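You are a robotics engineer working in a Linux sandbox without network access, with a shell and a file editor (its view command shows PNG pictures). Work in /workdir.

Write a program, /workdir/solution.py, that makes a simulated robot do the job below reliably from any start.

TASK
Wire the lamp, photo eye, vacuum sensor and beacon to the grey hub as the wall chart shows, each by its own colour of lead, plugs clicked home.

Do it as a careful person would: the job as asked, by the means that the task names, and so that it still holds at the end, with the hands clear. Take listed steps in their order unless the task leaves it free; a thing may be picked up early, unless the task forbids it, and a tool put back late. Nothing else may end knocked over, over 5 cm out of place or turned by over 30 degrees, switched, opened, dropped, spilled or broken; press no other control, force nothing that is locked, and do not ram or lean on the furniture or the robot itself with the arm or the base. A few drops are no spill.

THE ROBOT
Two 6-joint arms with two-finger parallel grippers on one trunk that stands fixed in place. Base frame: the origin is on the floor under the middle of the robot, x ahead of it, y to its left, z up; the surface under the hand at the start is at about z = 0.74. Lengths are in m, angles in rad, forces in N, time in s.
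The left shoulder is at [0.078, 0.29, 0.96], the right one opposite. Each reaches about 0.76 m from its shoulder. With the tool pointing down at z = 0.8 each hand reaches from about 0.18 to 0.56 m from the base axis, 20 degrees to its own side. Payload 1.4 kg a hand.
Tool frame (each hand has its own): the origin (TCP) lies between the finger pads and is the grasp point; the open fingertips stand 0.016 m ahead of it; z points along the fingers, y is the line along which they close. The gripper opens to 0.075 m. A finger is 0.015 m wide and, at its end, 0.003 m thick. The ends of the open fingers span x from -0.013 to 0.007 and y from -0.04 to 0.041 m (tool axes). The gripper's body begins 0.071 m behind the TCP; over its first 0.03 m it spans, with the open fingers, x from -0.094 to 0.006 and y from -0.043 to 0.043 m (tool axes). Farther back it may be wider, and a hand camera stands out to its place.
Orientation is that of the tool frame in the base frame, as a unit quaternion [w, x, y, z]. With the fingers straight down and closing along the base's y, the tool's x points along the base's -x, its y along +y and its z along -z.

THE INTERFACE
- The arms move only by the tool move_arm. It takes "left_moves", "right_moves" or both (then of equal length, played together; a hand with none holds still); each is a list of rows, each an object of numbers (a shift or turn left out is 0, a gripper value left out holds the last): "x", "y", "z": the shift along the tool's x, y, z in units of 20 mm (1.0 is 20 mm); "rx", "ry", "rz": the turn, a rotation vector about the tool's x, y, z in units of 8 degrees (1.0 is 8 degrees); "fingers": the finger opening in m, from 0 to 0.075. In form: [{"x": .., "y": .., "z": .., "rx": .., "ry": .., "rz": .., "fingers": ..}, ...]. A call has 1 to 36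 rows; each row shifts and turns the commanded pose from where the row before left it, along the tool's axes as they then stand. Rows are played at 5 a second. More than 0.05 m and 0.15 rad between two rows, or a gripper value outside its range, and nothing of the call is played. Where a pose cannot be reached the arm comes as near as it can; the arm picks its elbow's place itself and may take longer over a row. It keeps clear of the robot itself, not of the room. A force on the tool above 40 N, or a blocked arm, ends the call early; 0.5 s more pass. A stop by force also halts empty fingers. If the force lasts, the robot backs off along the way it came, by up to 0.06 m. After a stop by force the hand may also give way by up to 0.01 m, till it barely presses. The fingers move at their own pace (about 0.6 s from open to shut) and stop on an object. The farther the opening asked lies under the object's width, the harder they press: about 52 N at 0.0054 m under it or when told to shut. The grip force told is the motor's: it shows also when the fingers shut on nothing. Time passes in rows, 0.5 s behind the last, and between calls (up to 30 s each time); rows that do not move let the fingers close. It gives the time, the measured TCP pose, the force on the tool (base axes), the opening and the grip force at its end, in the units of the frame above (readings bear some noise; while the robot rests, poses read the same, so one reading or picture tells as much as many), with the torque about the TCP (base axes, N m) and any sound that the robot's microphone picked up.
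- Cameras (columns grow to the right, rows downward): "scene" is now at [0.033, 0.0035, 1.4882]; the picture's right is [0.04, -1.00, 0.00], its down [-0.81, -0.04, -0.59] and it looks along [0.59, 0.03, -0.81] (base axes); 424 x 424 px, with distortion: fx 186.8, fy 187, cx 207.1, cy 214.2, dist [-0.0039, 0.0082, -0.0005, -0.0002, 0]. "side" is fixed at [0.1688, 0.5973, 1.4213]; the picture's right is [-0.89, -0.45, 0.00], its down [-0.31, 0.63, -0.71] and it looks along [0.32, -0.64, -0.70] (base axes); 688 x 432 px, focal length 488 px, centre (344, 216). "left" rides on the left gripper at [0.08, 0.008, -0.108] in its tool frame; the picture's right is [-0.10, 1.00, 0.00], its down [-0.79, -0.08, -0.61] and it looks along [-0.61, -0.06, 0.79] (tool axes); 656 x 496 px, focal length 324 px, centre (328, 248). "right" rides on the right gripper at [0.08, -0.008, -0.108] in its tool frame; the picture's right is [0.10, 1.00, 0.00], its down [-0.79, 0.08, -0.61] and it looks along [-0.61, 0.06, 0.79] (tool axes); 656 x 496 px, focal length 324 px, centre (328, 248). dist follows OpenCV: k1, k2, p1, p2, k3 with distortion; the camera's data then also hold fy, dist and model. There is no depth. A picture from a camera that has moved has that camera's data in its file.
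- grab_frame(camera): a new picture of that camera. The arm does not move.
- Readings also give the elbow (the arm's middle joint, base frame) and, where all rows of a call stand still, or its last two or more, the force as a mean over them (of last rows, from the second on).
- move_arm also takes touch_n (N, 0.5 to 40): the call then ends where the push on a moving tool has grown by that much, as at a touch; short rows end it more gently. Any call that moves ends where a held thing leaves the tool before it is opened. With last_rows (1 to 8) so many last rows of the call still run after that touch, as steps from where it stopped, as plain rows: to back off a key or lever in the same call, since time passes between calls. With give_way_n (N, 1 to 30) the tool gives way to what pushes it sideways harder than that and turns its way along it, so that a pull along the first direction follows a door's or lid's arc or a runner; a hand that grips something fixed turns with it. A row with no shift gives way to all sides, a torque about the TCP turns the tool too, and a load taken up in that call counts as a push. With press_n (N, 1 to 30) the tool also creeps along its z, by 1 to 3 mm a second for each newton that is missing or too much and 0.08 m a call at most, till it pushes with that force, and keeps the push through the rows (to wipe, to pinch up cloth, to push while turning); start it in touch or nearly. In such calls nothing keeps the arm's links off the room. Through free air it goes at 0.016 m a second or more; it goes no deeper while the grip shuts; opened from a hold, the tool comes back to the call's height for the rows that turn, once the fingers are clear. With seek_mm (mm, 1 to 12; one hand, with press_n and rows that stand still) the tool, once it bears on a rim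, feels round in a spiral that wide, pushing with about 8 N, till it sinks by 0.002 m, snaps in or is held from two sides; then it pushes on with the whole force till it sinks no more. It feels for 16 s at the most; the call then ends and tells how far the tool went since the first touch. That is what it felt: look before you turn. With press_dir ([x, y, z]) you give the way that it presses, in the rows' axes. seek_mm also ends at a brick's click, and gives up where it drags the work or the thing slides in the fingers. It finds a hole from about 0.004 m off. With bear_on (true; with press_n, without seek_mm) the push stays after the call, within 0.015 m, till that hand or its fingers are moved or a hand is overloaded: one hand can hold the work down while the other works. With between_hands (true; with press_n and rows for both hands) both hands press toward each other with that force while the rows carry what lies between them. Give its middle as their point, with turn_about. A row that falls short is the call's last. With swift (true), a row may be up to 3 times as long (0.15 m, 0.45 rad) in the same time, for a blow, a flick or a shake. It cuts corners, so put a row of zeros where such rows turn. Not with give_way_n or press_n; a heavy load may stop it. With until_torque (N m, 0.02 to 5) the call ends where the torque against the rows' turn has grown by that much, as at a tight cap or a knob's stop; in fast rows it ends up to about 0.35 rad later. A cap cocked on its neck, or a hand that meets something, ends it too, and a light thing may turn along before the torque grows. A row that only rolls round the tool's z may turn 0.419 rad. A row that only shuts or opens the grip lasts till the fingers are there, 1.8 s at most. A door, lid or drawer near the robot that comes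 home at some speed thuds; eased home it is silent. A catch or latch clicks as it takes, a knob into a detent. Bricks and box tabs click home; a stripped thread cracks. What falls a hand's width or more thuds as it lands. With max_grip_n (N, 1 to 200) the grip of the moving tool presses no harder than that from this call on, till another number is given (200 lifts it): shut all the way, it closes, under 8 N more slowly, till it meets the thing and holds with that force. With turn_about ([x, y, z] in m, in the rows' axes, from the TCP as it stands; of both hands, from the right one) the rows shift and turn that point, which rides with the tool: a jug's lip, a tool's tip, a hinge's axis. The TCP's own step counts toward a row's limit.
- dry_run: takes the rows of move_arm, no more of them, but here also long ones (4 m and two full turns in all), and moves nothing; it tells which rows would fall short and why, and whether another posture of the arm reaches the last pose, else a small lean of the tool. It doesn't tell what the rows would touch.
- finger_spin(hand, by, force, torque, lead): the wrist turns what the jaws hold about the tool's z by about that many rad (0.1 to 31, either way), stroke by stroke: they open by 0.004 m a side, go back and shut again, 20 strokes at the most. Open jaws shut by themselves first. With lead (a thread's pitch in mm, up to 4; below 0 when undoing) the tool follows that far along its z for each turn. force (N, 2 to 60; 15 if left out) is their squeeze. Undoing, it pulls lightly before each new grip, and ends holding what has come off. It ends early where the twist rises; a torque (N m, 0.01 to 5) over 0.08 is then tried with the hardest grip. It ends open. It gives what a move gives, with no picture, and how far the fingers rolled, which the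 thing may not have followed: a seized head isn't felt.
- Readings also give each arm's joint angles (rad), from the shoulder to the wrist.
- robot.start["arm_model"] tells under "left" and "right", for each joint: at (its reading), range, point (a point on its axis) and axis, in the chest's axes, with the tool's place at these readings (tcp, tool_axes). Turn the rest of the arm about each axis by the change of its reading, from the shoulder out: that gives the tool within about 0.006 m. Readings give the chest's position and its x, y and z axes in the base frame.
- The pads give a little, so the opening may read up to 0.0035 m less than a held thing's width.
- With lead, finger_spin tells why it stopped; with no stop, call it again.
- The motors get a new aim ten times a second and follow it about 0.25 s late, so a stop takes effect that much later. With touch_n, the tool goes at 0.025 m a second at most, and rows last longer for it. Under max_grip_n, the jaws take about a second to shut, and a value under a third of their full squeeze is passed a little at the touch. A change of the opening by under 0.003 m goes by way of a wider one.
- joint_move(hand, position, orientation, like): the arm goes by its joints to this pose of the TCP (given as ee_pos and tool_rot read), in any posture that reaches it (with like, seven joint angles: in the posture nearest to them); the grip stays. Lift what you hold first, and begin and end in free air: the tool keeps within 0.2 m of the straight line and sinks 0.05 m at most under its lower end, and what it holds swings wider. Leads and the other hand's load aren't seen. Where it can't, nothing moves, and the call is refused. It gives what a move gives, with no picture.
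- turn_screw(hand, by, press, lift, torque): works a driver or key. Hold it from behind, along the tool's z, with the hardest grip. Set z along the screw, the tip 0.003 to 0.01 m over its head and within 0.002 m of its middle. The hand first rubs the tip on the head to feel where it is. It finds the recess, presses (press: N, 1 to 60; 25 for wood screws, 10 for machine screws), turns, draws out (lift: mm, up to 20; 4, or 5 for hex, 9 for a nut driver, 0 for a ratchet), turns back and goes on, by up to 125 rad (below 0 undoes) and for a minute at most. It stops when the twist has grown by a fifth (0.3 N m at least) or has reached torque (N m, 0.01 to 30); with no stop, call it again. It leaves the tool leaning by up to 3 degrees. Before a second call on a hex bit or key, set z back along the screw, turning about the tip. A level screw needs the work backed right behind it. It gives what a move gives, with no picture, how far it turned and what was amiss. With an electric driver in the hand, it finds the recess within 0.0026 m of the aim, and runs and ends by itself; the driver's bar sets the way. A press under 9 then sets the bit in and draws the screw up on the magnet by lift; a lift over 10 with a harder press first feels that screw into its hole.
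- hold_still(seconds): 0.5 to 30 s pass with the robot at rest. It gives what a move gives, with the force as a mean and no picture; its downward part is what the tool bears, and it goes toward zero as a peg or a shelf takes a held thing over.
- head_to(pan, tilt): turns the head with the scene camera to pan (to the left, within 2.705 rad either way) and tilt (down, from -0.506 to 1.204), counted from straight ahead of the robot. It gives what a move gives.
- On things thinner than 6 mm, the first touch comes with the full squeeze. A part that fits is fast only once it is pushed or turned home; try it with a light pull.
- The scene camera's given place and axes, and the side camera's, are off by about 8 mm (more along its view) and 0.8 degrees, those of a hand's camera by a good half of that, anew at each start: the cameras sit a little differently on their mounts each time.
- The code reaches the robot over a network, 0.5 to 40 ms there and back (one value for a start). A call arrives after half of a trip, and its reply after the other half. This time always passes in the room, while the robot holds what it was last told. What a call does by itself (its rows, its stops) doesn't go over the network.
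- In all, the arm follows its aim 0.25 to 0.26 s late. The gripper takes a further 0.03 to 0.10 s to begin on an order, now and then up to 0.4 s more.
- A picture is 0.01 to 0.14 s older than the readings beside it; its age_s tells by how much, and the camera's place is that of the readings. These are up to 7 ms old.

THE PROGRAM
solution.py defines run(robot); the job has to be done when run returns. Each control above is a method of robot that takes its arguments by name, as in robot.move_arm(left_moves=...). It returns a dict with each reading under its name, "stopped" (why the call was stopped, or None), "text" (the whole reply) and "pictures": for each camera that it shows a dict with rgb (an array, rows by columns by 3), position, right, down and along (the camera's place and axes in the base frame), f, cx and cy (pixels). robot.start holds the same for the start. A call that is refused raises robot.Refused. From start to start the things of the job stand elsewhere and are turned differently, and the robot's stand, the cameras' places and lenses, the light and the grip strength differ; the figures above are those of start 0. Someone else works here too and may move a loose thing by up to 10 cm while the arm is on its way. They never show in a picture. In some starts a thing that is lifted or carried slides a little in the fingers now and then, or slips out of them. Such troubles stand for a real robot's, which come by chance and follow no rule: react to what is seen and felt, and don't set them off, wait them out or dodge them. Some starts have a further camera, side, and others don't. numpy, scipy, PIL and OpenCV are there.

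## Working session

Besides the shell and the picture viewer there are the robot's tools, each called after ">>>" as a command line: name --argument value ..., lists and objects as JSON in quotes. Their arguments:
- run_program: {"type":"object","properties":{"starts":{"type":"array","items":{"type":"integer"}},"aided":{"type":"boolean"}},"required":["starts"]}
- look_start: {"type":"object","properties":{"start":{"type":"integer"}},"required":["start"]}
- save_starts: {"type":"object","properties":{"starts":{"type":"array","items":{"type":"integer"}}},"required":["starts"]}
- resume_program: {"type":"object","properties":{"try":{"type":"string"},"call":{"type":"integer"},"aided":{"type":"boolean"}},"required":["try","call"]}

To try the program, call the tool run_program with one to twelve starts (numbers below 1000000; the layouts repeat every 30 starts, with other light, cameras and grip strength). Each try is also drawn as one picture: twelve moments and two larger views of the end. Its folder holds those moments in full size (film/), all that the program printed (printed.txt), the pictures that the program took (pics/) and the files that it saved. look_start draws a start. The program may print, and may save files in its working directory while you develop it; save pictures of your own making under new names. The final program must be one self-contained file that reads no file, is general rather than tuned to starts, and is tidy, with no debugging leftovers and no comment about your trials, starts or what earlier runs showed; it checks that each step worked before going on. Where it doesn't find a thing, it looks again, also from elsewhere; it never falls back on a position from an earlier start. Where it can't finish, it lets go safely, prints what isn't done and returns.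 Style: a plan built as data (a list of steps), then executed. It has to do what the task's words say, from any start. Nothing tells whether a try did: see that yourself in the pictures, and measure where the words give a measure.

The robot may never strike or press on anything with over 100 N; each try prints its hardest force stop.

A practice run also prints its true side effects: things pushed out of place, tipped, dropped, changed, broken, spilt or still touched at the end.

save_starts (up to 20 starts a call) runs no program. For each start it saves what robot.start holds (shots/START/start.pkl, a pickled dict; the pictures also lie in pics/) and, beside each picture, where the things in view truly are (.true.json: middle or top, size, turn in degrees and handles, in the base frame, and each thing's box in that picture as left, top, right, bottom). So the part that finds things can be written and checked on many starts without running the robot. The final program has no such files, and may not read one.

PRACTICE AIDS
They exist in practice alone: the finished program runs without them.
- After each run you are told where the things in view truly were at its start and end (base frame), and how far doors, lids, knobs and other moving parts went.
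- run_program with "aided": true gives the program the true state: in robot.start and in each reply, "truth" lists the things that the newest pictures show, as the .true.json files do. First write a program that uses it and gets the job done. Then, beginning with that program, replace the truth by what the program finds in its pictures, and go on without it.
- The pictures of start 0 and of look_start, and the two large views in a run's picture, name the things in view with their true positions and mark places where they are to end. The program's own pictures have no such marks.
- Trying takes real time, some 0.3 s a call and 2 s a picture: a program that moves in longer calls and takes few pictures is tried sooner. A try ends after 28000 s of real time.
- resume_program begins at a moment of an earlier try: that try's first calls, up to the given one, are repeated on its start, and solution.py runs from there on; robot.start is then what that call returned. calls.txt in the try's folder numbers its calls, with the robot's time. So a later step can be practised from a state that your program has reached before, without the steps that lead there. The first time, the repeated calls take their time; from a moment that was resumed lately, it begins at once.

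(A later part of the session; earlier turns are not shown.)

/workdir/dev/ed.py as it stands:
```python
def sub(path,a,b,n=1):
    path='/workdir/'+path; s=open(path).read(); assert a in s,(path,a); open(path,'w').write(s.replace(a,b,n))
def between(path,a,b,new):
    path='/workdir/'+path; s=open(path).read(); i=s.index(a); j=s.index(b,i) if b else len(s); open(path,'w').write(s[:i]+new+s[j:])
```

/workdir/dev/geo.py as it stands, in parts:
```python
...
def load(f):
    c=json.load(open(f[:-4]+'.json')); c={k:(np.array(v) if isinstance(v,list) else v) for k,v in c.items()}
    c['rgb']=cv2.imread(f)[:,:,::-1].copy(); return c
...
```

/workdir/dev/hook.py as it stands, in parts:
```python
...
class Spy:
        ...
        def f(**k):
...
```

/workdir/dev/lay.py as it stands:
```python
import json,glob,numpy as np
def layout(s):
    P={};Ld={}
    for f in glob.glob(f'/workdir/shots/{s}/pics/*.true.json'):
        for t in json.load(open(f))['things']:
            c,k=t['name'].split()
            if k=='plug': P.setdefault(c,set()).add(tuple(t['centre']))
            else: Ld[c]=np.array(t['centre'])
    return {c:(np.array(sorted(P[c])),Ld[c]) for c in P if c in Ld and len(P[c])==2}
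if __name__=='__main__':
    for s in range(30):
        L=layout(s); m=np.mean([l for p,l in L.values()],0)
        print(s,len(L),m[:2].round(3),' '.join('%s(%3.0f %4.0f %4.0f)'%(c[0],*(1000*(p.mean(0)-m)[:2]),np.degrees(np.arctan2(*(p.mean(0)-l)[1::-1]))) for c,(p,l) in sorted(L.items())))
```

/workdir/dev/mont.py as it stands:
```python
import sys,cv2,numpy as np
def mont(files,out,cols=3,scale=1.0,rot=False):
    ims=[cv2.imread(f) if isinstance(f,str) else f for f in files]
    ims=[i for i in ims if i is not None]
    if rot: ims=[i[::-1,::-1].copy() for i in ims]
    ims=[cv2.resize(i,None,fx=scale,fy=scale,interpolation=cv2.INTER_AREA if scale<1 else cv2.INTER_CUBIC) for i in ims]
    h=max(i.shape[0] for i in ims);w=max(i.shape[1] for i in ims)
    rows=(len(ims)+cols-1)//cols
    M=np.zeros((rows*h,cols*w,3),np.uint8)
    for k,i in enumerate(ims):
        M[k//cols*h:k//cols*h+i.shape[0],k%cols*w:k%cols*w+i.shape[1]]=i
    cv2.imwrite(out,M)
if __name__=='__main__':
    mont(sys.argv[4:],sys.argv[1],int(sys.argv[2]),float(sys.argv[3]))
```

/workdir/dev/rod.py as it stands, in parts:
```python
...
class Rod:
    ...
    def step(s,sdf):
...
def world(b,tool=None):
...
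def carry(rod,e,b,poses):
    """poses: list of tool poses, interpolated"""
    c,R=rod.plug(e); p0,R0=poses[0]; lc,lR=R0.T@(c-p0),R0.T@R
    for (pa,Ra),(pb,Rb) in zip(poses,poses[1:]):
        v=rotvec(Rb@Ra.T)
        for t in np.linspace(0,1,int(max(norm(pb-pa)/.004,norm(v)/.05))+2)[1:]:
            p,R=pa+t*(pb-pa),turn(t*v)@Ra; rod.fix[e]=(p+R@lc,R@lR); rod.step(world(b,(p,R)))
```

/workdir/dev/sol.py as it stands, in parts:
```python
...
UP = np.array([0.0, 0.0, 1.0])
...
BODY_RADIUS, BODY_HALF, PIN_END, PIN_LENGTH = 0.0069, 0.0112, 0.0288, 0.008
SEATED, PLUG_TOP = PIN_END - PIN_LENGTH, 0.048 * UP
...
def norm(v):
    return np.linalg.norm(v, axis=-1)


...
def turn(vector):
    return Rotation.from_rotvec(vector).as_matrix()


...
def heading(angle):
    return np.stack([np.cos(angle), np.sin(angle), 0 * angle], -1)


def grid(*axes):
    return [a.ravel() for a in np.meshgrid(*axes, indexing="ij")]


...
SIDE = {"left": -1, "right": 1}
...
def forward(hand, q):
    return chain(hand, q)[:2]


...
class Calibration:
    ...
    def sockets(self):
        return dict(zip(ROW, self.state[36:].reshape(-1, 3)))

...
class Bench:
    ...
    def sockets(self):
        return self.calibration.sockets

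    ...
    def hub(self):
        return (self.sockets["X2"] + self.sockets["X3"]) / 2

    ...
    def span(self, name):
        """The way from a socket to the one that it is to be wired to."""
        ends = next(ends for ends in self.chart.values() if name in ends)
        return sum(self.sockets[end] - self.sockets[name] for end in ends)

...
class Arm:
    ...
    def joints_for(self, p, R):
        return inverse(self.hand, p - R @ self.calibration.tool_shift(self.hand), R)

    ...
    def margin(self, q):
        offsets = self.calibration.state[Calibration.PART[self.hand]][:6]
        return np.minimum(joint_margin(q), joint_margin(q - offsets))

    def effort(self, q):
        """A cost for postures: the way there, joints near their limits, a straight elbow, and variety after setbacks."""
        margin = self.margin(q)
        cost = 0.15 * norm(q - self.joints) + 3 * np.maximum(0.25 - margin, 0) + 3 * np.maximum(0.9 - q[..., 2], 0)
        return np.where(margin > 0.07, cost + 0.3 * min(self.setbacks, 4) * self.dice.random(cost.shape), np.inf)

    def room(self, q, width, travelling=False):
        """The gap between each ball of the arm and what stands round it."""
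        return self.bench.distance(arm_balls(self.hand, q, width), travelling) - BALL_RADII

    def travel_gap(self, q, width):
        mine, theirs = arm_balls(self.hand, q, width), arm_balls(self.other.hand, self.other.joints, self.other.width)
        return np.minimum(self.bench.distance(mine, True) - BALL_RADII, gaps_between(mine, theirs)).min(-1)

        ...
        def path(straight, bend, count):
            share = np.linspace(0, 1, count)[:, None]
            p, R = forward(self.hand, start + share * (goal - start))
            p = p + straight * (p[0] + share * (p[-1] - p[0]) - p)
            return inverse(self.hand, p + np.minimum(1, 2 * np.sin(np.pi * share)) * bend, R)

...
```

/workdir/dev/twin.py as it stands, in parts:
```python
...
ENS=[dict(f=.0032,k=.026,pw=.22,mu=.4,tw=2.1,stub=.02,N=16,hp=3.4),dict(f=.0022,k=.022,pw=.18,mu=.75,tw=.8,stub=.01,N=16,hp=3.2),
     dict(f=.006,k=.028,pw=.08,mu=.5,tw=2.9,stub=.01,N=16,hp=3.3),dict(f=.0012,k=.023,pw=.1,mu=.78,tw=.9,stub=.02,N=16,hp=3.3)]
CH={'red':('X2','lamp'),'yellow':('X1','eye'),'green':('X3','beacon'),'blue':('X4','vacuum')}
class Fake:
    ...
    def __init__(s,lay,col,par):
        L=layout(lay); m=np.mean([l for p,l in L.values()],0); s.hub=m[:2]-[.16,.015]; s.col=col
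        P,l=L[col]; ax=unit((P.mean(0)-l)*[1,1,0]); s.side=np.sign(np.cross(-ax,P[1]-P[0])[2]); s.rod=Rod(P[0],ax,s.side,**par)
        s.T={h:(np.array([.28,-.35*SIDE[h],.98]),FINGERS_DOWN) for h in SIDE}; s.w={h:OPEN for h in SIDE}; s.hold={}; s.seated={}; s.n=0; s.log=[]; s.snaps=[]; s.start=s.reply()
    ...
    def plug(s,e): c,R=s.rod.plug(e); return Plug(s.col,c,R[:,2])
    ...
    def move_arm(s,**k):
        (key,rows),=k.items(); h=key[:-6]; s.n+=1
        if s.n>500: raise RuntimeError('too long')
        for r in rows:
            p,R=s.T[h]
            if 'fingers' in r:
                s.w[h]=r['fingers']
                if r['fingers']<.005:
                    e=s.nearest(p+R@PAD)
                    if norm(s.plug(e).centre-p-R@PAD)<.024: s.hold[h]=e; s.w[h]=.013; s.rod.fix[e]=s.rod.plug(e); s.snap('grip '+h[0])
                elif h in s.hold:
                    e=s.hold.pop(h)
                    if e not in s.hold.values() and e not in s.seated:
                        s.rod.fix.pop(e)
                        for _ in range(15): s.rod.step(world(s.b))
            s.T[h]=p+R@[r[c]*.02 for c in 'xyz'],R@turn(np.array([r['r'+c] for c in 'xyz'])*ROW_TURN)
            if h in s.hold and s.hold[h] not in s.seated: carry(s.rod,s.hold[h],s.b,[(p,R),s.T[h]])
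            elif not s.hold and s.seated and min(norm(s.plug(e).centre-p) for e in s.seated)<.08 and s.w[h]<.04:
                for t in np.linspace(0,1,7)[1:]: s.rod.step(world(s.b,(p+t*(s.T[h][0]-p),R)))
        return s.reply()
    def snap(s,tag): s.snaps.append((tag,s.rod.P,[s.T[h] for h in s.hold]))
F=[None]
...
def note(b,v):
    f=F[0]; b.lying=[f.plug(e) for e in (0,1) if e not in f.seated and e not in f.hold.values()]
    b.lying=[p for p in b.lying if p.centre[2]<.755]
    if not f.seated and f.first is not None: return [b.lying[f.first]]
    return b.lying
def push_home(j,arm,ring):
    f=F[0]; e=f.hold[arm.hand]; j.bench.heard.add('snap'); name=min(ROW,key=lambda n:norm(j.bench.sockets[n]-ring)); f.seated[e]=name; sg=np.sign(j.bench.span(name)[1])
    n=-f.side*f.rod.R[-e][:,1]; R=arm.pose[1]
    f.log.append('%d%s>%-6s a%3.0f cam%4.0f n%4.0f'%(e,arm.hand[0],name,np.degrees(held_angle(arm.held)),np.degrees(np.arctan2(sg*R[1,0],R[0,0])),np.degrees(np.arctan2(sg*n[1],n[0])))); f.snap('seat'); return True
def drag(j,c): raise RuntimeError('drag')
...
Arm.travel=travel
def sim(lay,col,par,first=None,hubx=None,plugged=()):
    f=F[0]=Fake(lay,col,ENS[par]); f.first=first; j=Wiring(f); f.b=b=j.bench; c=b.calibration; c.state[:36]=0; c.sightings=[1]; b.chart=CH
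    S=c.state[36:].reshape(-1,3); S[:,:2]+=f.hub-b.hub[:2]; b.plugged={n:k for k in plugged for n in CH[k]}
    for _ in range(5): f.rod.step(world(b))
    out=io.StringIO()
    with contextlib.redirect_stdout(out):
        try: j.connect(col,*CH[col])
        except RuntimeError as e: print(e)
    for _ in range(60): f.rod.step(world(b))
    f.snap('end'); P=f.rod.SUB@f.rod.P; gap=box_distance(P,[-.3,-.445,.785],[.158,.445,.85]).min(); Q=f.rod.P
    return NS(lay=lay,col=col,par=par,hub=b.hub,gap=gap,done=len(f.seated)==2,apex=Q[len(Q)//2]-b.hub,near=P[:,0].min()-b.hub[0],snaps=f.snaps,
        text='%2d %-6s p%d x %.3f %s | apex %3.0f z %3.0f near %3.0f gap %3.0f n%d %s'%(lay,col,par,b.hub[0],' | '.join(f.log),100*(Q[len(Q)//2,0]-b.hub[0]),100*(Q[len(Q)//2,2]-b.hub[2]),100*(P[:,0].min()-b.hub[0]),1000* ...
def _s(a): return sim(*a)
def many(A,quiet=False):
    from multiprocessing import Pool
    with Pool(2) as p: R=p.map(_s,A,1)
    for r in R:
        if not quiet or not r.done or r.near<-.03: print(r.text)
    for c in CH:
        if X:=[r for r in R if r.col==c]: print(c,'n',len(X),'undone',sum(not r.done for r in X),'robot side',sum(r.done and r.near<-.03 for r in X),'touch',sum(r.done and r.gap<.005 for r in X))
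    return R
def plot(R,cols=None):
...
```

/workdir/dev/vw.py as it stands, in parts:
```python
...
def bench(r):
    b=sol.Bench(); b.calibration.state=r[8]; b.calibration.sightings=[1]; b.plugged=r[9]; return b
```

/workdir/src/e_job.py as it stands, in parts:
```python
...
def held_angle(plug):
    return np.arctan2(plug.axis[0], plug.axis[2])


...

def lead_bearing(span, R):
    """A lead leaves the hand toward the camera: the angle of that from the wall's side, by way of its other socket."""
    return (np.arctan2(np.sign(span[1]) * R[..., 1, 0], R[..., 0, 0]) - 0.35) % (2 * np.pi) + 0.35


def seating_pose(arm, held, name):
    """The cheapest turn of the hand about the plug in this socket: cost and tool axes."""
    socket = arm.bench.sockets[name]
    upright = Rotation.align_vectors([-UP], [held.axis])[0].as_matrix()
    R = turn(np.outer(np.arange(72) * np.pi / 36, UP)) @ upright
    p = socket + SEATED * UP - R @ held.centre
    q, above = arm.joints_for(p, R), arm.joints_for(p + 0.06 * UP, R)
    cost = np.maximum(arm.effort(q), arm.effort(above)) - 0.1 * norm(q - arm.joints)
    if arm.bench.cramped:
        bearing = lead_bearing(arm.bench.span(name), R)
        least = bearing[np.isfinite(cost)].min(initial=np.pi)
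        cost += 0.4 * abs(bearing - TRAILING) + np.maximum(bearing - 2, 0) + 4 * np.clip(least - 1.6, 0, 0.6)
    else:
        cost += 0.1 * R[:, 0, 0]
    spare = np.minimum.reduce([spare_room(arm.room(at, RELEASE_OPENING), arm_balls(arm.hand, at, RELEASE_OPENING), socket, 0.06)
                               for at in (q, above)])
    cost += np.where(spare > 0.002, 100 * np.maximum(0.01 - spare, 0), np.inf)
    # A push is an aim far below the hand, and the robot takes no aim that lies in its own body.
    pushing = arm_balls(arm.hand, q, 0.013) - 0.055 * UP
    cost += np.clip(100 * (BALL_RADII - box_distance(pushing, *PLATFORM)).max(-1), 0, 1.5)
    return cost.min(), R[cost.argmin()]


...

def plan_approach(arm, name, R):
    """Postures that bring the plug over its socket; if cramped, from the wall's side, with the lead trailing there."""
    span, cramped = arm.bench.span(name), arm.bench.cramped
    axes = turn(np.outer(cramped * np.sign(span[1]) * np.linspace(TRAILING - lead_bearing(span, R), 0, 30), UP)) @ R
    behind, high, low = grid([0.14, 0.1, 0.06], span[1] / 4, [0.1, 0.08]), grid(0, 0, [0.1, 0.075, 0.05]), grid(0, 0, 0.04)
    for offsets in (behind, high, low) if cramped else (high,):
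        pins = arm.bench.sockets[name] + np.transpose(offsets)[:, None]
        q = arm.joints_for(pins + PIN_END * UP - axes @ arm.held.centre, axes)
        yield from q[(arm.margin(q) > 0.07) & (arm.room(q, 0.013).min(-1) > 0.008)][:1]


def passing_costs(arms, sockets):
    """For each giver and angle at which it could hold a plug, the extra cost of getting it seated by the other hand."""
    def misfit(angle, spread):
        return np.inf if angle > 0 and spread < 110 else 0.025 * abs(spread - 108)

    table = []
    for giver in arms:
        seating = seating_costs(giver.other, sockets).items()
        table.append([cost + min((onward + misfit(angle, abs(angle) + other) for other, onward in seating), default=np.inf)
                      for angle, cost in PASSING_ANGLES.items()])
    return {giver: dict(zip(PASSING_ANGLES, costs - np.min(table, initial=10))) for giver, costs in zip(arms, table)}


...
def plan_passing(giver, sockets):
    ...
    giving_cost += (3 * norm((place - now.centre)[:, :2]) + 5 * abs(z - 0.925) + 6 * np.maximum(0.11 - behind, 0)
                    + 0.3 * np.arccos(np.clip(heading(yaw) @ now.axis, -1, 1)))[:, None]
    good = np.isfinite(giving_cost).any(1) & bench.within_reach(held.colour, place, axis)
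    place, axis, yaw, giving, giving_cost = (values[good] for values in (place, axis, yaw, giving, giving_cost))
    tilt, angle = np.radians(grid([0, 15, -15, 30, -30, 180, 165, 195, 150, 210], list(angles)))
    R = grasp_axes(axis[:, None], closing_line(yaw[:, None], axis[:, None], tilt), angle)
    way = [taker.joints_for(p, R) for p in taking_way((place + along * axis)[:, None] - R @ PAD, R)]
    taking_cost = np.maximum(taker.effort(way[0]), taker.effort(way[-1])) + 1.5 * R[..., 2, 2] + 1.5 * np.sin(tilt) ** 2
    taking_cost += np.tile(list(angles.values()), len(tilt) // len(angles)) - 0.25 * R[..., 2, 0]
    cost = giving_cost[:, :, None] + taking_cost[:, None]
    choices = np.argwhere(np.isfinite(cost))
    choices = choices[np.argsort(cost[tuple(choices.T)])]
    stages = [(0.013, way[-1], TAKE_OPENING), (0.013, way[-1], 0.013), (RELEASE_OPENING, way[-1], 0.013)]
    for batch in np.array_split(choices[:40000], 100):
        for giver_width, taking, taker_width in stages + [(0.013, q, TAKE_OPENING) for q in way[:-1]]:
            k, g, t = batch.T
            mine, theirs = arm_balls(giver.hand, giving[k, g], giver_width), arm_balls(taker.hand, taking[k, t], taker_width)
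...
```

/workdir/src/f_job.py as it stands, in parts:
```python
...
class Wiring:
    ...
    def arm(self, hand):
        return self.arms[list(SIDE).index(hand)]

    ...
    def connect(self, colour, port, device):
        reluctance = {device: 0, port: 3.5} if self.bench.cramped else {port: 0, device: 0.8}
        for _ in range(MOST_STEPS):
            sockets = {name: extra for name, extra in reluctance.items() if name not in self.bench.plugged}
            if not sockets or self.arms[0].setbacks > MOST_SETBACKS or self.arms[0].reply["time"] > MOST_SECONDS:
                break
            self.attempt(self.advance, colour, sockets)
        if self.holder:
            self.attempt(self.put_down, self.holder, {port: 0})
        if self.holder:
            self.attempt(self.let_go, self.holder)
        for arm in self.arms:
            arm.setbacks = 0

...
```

```bash
cd /workdir && cp -r src src_v5 && cd dev && cat ed.py && cat > e.py <<'E'
from ed import *
import re
s=open('../src/e_job.py').read()
a=s.index('def lead_bearing'); b=s.index('def seating_pose')
s=s[:a]+'''X=dict(out=1.9,w=0.8,up=1.0,stage=1,dev=3.5,via=1,high=.1,low=0,back=.14)
def splay(hand, q, span):
    """How far the camera is turned from the robot's side, away from the lead's other socket."""
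    x, base = forward(hand, q)[1][..., 0], SIDE[hand] * q[..., 0]
    return np.sign(span[1]) * (base + (np.arctan2(x[..., 1], x[..., 0]) - base) % (2 * np.pi) - np.pi)


'''+s[b:]
a=s.index('        bearing = lead_bearing'); b=s.index('    else:\n        cost += 0.1 * R')
s=s[:a]+'''        cost += X['w'] * abs(splay(arm.hand, q, arm.bench.span(name)) - X['out'])
'''+s[b:]
a=s.index('    axes = turn(np.outer(cramped'); b=s.index('def passing_costs')
s=s[:a]+'''    axes = R[None]
    behind, high, low = grid([X['back'], 0.1, 0.06], span[1] / 4, [X['high'],0.1, 0.08]), grid(0, 0, [X['high'],0.1, 0.075, 0.05]), grid(0, 0, 0.04)
    for offsets in (behind, high) if cramped and X['stage'] else (high,):
        pins = arm.bench.sockets[name] + np.transpose(offsets)[:, None]
        q = arm.joints_for(pins + PIN_END * UP - axes @ arm.held.centre, axes)
        yield from q[(arm.margin(q) > 0.07) & (arm.room(q, 0.013).min(-1) > 0.008)][:1]


'''+s[b:]
s=s.replace("- 0.25 * R[..., 2, 0]","+ X['up'] * R[..., 2, 0]")
open('../src/e_job.py','w').write(s)
s=open('../src/f_job.py').read()
s=s.replace("{device: 0, port: 3.5}","{device: max(-X['dev'],0), port: max(X['dev'],0)}")
open('../src/f_job.py','w').write(s)
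s=open('twin.py').read()
s=s.replace("if h in s.hold and s.hold[h] not in s.seated: carry(s.rod,s.hold[h],s.b,[(p,R),s.T[h]])","if h in s.hold and s.hold[h] not in s.seated:\n                carry(s.rod,s.hold[h],s.b,[(p,R),s.T[h]]); s.ac=s.T[h][1]@R.T@s.ac; s.yaw+=(np.degrees(np.arctan2(s.ac[1],s.ac[0]))+270-s.yaw)%360-180")
s=s.replace("                    if norm(s.plug(e)","                    if not s.hold: a=s.plug(e).axis; s.ac=np.cross(UP,a); s.y0=s.yaw=np.degrees(np.arctan2(a[1],a[0]))+180\n                    if norm(s.plug(e)")
a=s.index("    f.log.append("); b=s.index("f.snap('seat')")
s=s[:a]+"    f.S+=sg*f.yaw; f.log.append('%d%s>%-6s a%3.0f %3.0f>%4.0f c%3.0f'%(e,arm.hand[0],name,np.degrees(held_angle(arm.held)),f.y0,f.yaw,np.degrees(np.arctan2(R[1,0],R[0,0]))%360)); "+s[b:]
s=s.replace("s.n=0;","s.n=0; s.S=0;").replace("%s | apex","%s S%4.0f| apex").replace("' | '.join(f.log),","' | '.join(f.log),f.S,").replace("NS(lay=lay,","NS(S=f.S,lay=lay,")
open('twin.py','w').write(s)
E
python3 e.py; cd .. && dev/build.sh && cd dev && time python3 twin.py "R=many([(l,c,p) for c in CH for l,p in zip((1,11,17,29,7,3,26,4),(0,1,2,3)*2)])"
```

```text
def sub(path,a,b,n=1):
    path='/workdir/'+path; s=open(path).read(); assert a in s,(path,a); open(path,'w').write(s.replace(a,b,n))
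def between(path,a,b,new):
    path='/workdir/'+path; s=open(path).read(); i=s.index(a); j=s.index(b,i) if b else len(s); open(path,'w').write(s[:i]+new+s[j:])
 1 red    p0 x 0.218 0l>lamp   a -0  77>  90 c 90 | 1r>X2     a -0 100> 285 c270 S 195| apex   3 z   4 near  -1 gap  56 n54 
11 red    p1 x 0.211 0l>lamp   a -8  72> 110 c110 | 1r>X2     a 14 106> 285 c270 S 175| apex   0 z  -1 near  -3 gap  28 n54 
17 red    p2 x 0.189 1l>lamp   a-15  92> 135 c135 | 0r>X2     a-15 104> 230 c200 S  95| apex  -3 z   6 near  -4 gap   2 n53 
29 red    p3 x 0.175 0l>lamp   a-40 113> 135 c180 S-135| apex  -0 z   6 near  -1 gap   2 n100 drag;
 7 red    p0 x 0.226 0l>lamp   a -0 100>  85 c 85 | 1r>X2     a 15 105> 300 c286 S 215| apex   1 z   6 near  -2 gap  48 n54 
 3 red    p1 x 0.231 0l>lamp   a -8  96>  85 c 85 | 1l>X2     a -8 105> 258 c250 S 173| apex   4 z   0 near   0 gap  73 n55 
26 red    p2 x 0.260 0l>lamp   a -0  83>  70 c 70 | 1r>X2     a -0  95> 305 c290 S 235| apex   2 z   1 near  -2 gap  83 n54 
 4 red    p3 x 0.269 0l>lamp   a -1  97>  70 c 70 | 1r>X2     a -1 107> 313 c290 S 243| apex   0 z   2 near  -2 gap  93 n54 
 1 yellow p0 x 0.218 0l>eye    a -0 263>  75 c 90 | 1l>X1     a -9 124> 195 c240 S 120| apex  -6 z  -1 near  -6 gap   1 n55 
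11 yellow p1 x 0.211 1l>eye    a -8 290>  95 c110 | 0l>X1     a -8  70> 250 c250 S 155| apex  -3 z   0 near  -5 gap   1 n55 
17 yellow p2 x 0.189 0l>eye    a-15 257> 135 c165 | 1l>X1     a-15 146> 145 c205 S  10| apex  -1 z   2 near  -4 gap   2 n55 
29 yellow p3 x 0.175 0l>eye    a-40 269> 135 c180 S-135| apex  -1 z   3 near  -1 gap   2 n75 drag;
 7 yellow p0 x 0.226 0l>eye    a -0 270>  65 c 80 | 1l>X1     a -1 122> 245 c245 S 180| apex  -7 z  -1 near  -7 gap   1 n55 
 3 yellow p1 x 0.231 0l>eye    a  0 271>  35 c 80 | 1l>X1     a -8 134> 253 c260 S 218| apex  -9 z  -3 near  -9 gap  -1 n55 
26 yellow p2 x 0.260 0l>eye    a -0 272>  55 c 70 | 1l>X1     a -0 127> 230 c230 S 175| apex  15 z   9 near  -0 gap 102 n55 
 4 yellow p3 x 0.269 0l>eye    a -0 261>  55 c 70 | 1l>X1     a -0 122> 240 c240 S 185| apex  13 z   3 near  -0 gap 111 n55 
 1 green  p0 x 0.218 0r>beacon a -0  85> 285 c270 | 1l>X3     a  0 236>  80 c 95 S 205| apex   4 z  15 near  -0 gap  60 n53 
11 green  p1 x 0.211 0r>beacon a -8  93> 265 c250 | 1r>X3     a-15 232> 137 c130 S 128| apex -11 z   9 near -11 gap   2 n55 
17 green  p2 x 0.189 0r>beacon a-28  75> 245 c200 | 1r>X3     a-15 216> 207 c155 S  38| apex -10 z  11 near -10 gap   6 n55 
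29 green  p3 x 0.175  S   0| apex   6 z  -3 near   5 gap  79 n217 
 7 green  p0 x 0.226 0r>beacon a -0  98> 290 c275 | 1l>X3     a  0 238>  70 c 85 S 220| apex   8 z   9 near  -0 gap  68 n54 
 3 green  p1 x 0.231 0r>beacon a -0  82> 303 c280 | 1l>X3     a -0 236>  35 c 80 S 268| apex   3 z   1 near  -1 gap  62 n54 
26 green  p2 x 0.260 0r>beacon a -0  74> 326 c265 | 1l>X3     a 16 248>  55 c 70 S 271| apex  -7 z  10 near  -8 gap  23 n53 
 4 green  p3 x 0.269 0r>beacon a -8  68> 305 c290 | 1r>X3     a -1 230> 112 c120 S 193| apex   9 z   6 near  -0 gap 111 n55 
 1 blue   p0 x 0.218 1r>vacuum a -0 290> 270 c270 | 0r>X4     a-15 242> 115 c115 S 155| apex  -6 z  -1 near  -6 gap   1 n55 
11 blue   p1 x 0.211 0r>vacuum a -8 257> 242 c250 | 1r>X4     a-15 237> 177 c125 S  65| apex  11 z  -2 near  -0 gap  53 n55 
17 blue   p2 x 0.189 0r>vacuum a-15 275> 205 c205 | 1r>X4     a-15 227> 200 c155 S   5| apex   1 z   0 near  -1 gap  26 n55 
29 blue   p3 x 0.175  S   0| apex  11 z  -3 near  10 gap 120 n219 
 7 blue   p0 x 0.226 0r>vacuum a 15 251> 269 c285 | 1l>X4     a -1 232>  54 c 85 S 215| apex   3 z   0 near  -5 gap  18 n54 
 3 blue   p1 x 0.231 0r>vacuum a -0 242> 280 c280 | 1r>X4     a -8 232> 151 c130 S 129| apex  10 z  -2 near  -0 gap  72 n55 
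26 blue   p2 x 0.260 0r>vacuum a -1 257> 289 c290 | 1l>X4     a 14 246>  55 c 70 S 234| apex   5 z  -1 near  -4 gap  60 n53 
 4 blue   p3 x 0.269 0r>vacuum a 14 249> 266 c290 | 1l>X4     a -0 229>  54 c 85 S 212| apex  -1 z   1 near  -6 gap  49 n53 
red n 8 undone 1 robot side 1 touch 1
yellow n 8 undone 1 robot side 5 touch 5
green n 8 undone 1 robot side 3 touch 1
blue n 8 undone 1 robot side 4 touch 1
real	1m58.652s
user	3m43.709s
sys	0m1.803s
```

```bash
cd /workdir/dev && for r in 017_start34 018_start47 018_start58 030_start61 030_start70 016_start0; do echo $r $(grep -o "hub \[[^]]*\]" ../runs/$r/log.txt | tail -1); done; python3 - <<'E'
import cv2
from mont import mont
ims=[]
for s in (29,17,11):
    im=cv2.imread(f'../shots/{s}/pics/000_side.png')
    if im is None: im=cv2.resize(cv2.imread(f'../shots/{s}/pics/000_scene.png')[130:330,60:380],(688,432))
    ims.append(im)
mont(ims,'/tmp/m.png',3,.9)
E
```

```text
017_start34 hub [ 0.321 -0.026 0.7718]
018_start47 hub [0.2191 0.0737 0.7716]
018_start58 hub [ 0.4142 -0.0525 0.7694]
030_start61 hub [ 0.2059 -0.0284 0.7736]
030_start70 hub [0.4218 0.1392 0.7706]
016_start0grep: ../runs/016_start0/log.txt: No such file or directory
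```

View /tmp/m.png

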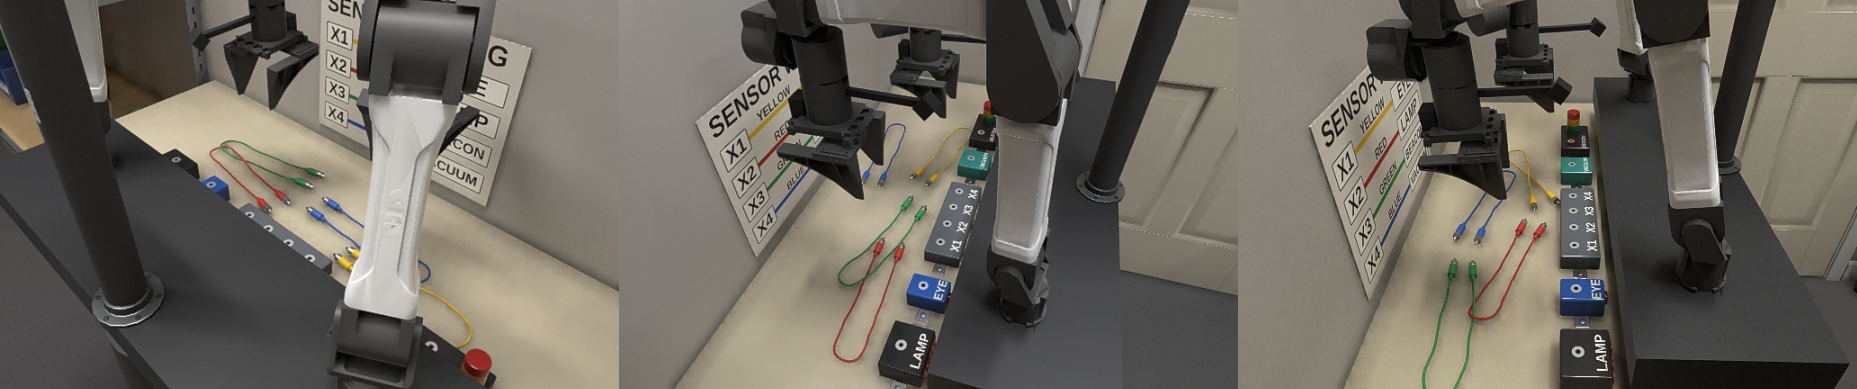

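```bash
cd /workdir/dev && cat > e.py <<'E'
from ed import *
sub('dev/twin.py',"s.hub=m[:2]-[.16,.015];","s.hub=np.maximum(m[:2]-[.16,.015],[.206+.002*(lay%10),-1]);")
sub('src/e_job.py',"X['out'])","X['out'][any(name in ends and set(ends) & set(arm.bench.plugged) for ends in arm.bench.chart.values())])")
sub('dev/twin.py',"        if not quiet or not r.done or r.near<-.03: print(r.text)","        if not quiet or quiet==1 and (not r.done or r.near<-.03): print(r.text)")
between('dev/twin.py',"    for c in CH:\n        if X:","    return R","""    print(*[k+'='+str(v) for k,v in sol.X.items() if v!=X0[k]],*['%s %d undone %d side %d touch %d apex %.0f;'%(c,len(X),sum(not r.done for r in X),sum(r.done and r.near<-.03 for r in X),sum(r.done and r.gap<.005 for r in X),100*np.mean([r.apex[0] for r in X if r.done])) for c in CH if (X:=[r for r in R if r.col==c])],flush=True)
""")
sub('dev/twin.py',"def _s(a)","""X0=dict(sol.X); LAY=(1,11,17,29,7,3,26,4,21,6,12,5)
def trial(cols,quiet=2,rep=1,**k):
    sol.X.update(X0); sol.X.update(k)
    return many([(l,c,(i+j)%4) for c in cols for j in range(rep) for i,l in enumerate(LAY)],quiet)
SHORT,LONG=('yellow','blue'),('red','green')
def _s(a)""")
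E
python3 e.py; cd .. && dev/build.sh && cd dev && time python3 twin.py "
for dev in (3.5,-3.5):
  for out in ((1.9,1.9),(1.9,-1.9),(-1.9,-1.9),(-1.9,1.9)): trial(SHORT,out=out,dev=dev)"
```

```text
out=(1.9, 1.9) yellow 12 undone 0 side 8 touch 8 apex -1; blue 12 undone 0 side 7 touch 2 apex 4;
out=(1.9, -1.9) yellow 12 undone 0 side 8 touch 3 apex -2; blue 12 undone 0 side 1 touch 1 apex 12;
out=(-1.9, -1.9) yellow 12 undone 0 side 10 touch 7 apex -4; blue 12 undone 0 side 11 touch 11 apex -7;
out=(-1.9, 1.9) yellow 12 undone 0 side 12 touch 10 apex -8; blue 12 undone 0 side 12 touch 11 apex -11;
out=(1.9, 1.9) dev=-3.5 yellow 12 undone 0 side 2 touch 2 apex 6; blue 12 undone 0 side 7 touch 5 apex -0;
out=(1.9, -1.9) dev=-3.5 yellow 12 undone 0 side 2 touch 2 apex 9; blue 12 undone 0 side 6 touch 4 apex 0;
out=(-1.9, -1.9) dev=-3.5 yellow 12 undone 0 side 8 touch 8 apex -2; blue 12 undone 0 side 12 touch 9 apex -8;
out=(-1.9, 1.9) dev=-3.5 yellow 12 undone 0 side 9 touch 8 apex -5; blue 12 undone 0 side 11 touch 9 apex -7;
real	5m39.246s
user	10m46.674s
sys	0m15.600s
```

```bash
cd /workdir/dev && time python3 twin.py "
R=trial(['yellow'],0,out=(1.9,-1.9)); plot([r for r in R if r.near<-.03][:4],7)"; python3 -c "
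import cv2;im=cv2.imread('/tmp/m.png');cv2.imwrite('/tmp/m.png',cv2.resize(im,None,fx=.7,fy=.7,interpolation=cv2.INTER_AREA))"
```

```text
 1 yellow p0 x 0.218 0l>eye    a -0 263>  75 c 90 | 1l>X1     a -1 124>  90 c 90 S  15| apex  -4 z   1 near  -6 gap   2 n55 
11 yellow p1 x 0.211 1l>eye    a -8 290>  95 c110 | 0l>X1     a -8  70> 110 c110 S  15| apex   3 z  -1 near  -1 gap  46 n55 
17 yellow p2 x 0.220 0l>eye    a -0 257>  90 c 90 | 1l>X1     a -1 134>  45 c 90 S -45| apex  -3 z   0 near  -6 gap   2 n55 
29 yellow p3 x 0.224 0l>eye    a  1 269>  78 c 85 | 1l>X1     a -0 123>  85 c 85 S   7| apex   0 z   0 near  -2 gap  43 n55 
 7 yellow p0 x 0.226 0l>eye    a -0 270>  65 c 80 | 1l>X1     a -1 122>  85 c 85 S  20| apex  -5 z   2 near  -7 gap   2 n55 
 3 yellow p1 x 0.231 0l>eye    a  0 271>  35 c 80 | 1l>X1     a -0 134>  73 c 80 S  38| apex  -2 z   0 near  -4 gap  30 n55 
26 yellow p2 x 0.260 0l>eye    a -0 272>  55 c 70 | 1l>X1     a -1 127>  70 c 70 S  15| apex  -6 z  20 near  -6 gap  92 n55 
 4 yellow p3 x 0.269 0l>eye    a -0 261>  55 c 70 | 1l>X1     a -0 122>  70 c 70 S  15| apex  14 z   8 near  -0 gap 111 n55 
21 yellow p0 x 0.234 0l>eye    a -0 279>  52 c 75 | 1l>X1     a -1 128>  75 c 75 S  23| apex  -6 z  21 near  -6 gap  74 n55 
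 6 yellow p1 x 0.242 0l>eye    a  1 262>  25 c 70 | 1l>X1     a  0 120>  70 c 70 S  45| apex  -4 z   0 near  -6 gap  22 n55 
12 yellow p2 x 0.244 0l>eye    a -0 260>  25 c 70 | 1l>X1     a -0 125>  70 c 70 S  45| apex   2 z  21 near   0 gap  86 n55 
 5 yellow p3 x 0.276 0l>eye    a  1 274>  63 c 70 | 1l>X1     a  0 124>  55 c 70 S  -8| apex  -8 z  -0 near -10 gap  21 n55 
out=(1.9, -1.9) yellow 12 undone 0 side 8 touch 3 apex -2;
real	0m17.969s
user	0m33.923s
sys	0m1.101s
```

View /tmp/m.png

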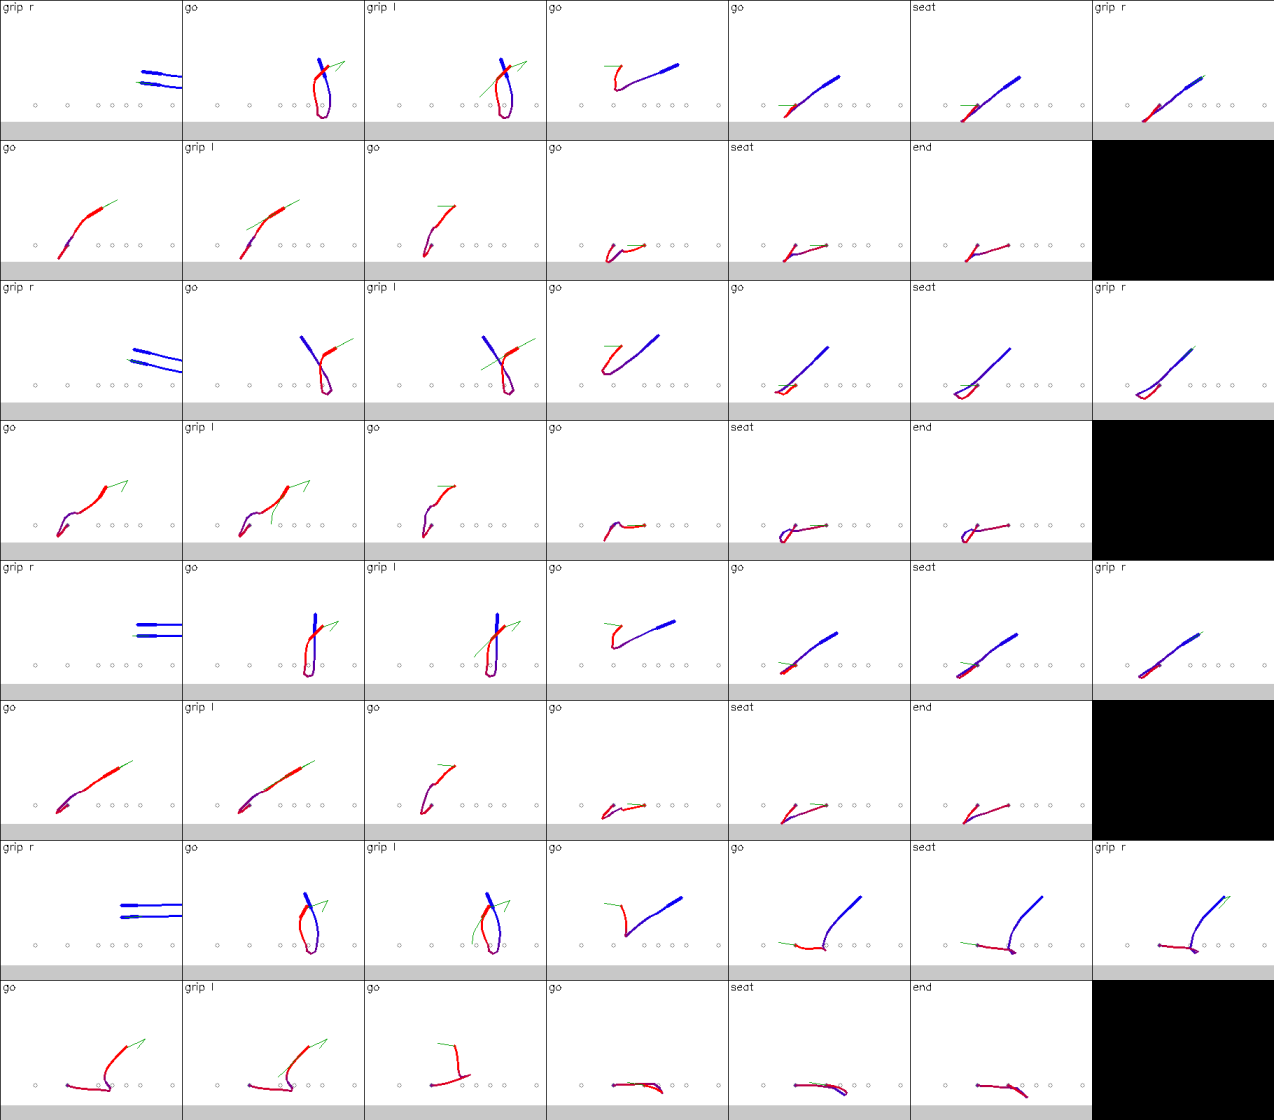

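```bash
cd /workdir/dev && cat > e.py <<'E'
from ed import *
between('src/e_job.py',"def plan_approach","def passing_costs",'''def plan_approach(arm, name, R):
    """Postures that bring the plug over its socket."""
    bench, socket, span = arm.bench, arm.bench.sockets[name], arm.bench.span(name)
    if bench.cramped and arm.held.colour in bench.plugged.values():
        for x, y, z, out, *rest in X['way']:
            yaw, lean, toward, scale = grid(np.arange(24) * np.pi / 12, [0, 0.3, 0.6, 0.9], np.arange(8) * np.pi / 4, [1, 0.9, 0.8])
            axes = turn(heading(toward) * lean[:, None]) @ turn(np.outer(yaw, UP)) @ R
            top = socket + span * (not rest) + PLUG_TOP + np.outer(scale, [x, -np.sign(span[1]) * y, z])
            q = arm.joints_for(top - axes @ (arm.held.centre - 0.025 * arm.held.axis), axes)
            cost = arm.effort(q) + lean + 0.8 * abs(splay(arm.hand, q, span) - out) - 15 * scale
            cost = np.where(arm.travel_gap(q, 0.013) > 0.005, cost, np.inf)
            if np.isfinite(cost.min()):
                yield q[cost.argmin()]
    q = arm.joints_for(socket + np.outer(PIN_END + np.array([0.1, 0.075, 0.05]), UP) - R @ arm.held.centre, R)
    yield from q[(arm.margin(q) > 0.07) & (arm.room(q, 0.013).min(-1) > 0.008)][:1]


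''')
sub('src/e_job.py',"X=dict(out=1.9,","X=dict(out=(1.9,1.9),way=(),")
sub('src/f_job.py',"""{device: max(-X['dev'],0), port: max(X['dev'],0)}""","""{device: max(-dev,0), port: max(dev,0)}""")
sub('src/f_job.py',"        reluctance =","        dev = X['dev'] * (1 if colour in ('red','blue') else -1)\n        reluctance =")
between('dev/twin.py',"def sim(","    for _ in range(60)",'''class Stop(Exception): pass
_seat=Wiring.seat
def seat(j,*a):
    if F[0].seated and F[0].stop: F[0].stop=False; raise Stop
    return _seat(j,*a)
Wiring.seat=seat
import pickle
CACHE=[None]
def sim(lay,col,par,first=None,plugged=()):
    out=io.StringIO(); fn='/tmp/tw_%s_%d_%s_%d.pkl'%(CACHE[0],lay,col,par)
    if CACHE[0] and os.path.exists(fn): f,j=pickle.load(open(fn,'rb')); F[0]=f; b=j.bench; f.snaps=f.snaps[-1:]
    else:
        f=F[0]=Fake(lay,col,ENS[par]); f.first=first; f.stop=bool(CACHE[0]); j=Wiring(f); f.b=b=j.bench; c=b.calibration; c.state[:36]=0; c.sightings=[1]; b.chart=CH
        S=c.state[36:].reshape(-1,3); S[:,:2]+=f.hub-b.hub[:2]; b.plugged={n:k for k in plugged for n in CH[k]}
        for _ in range(5): f.rod.step(world(b))
        note(b,0)
    with contextlib.redirect_stdout(out):
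        try:
            try: j.connect(col,*CH[col])
            except Stop: pickle.dump((f,j),open(fn,'wb')); j.connect(col,*CH[col])
        except RuntimeError as e: print(e)
''')
sub('dev/twin.py',"def trial(cols,quiet=2,rep=1,**k):\n","def trial(cols,quiet=2,rep=1,cache=None,**k):\n    CACHE[0]=cache\n")
E
python3 e.py; cd .. && dev/build.sh && cd dev && time python3 twin.py "
for cache,o in (('a',1.9),('b',-1.9)):
  for way in ((),((.22,.05,.22,o),(0,0,.2,o,1)),((.28,.1,.1,o),),((.15,-.1,.25,o),(0,0,.2,o,1))): trial(SHORT,out=(1.9,o),way=way,cache=cache)"
```

```text
yellow 12 undone 0 side 2 touch 0 apex 7; blue 12 undone 0 side 4 touch 1 apex 5;
way=((0.22, 0.05, 0.22, 1.9), (0, 0, 0.2, 1.9, 1)) yellow 12 undone 0 side 0 touch 0 apex 6; blue 12 undone 0 side 5 touch 2 apex 3;
way=((0.28, 0.1, 0.1, 1.9),) yellow 12 undone 0 side 0 touch 0 apex 9; blue 12 undone 0 side 4 touch 1 apex 4;
way=((0.15, -0.1, 0.25, 1.9), (0, 0, 0.2, 1.9, 1)) yellow 12 undone 0 side 12 touch 6 apex -5; blue 12 undone 0 side 5 touch 2 apex 4;
out=(1.9, -1.9) yellow 12 undone 0 side 1 touch 0 apex 10; blue 12 undone 0 side 0 touch 0 apex 12;
out=(1.9, -1.9) way=((0.22, 0.05, 0.22, -1.9), (0, 0, 0.2, -1.9, 1)) yellow 12 undone 0 side 7 touch 2 apex 0; blue 12 undone 0 side 4 touch 3 apex 1;
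out=(1.9, -1.9) way=((0.28, 0.1, 0.1, -1.9),) yellow 12 undone 0 side 0 touch 0 apex 13; blue 12 undone 0 side 1 touch 0 apex 11;
out=(1.9, -1.9) way=((0.15, -0.1, 0.25, -1.9), (0, 0, 0.2, -1.9, 1)) yellow 12 undone 0 side 10 touch 6 apex -8; blue 12 undone 0 side 9 touch 4 apex -3;
real	2m17.144s
user	4m15.655s
sys	0m10.745s
```

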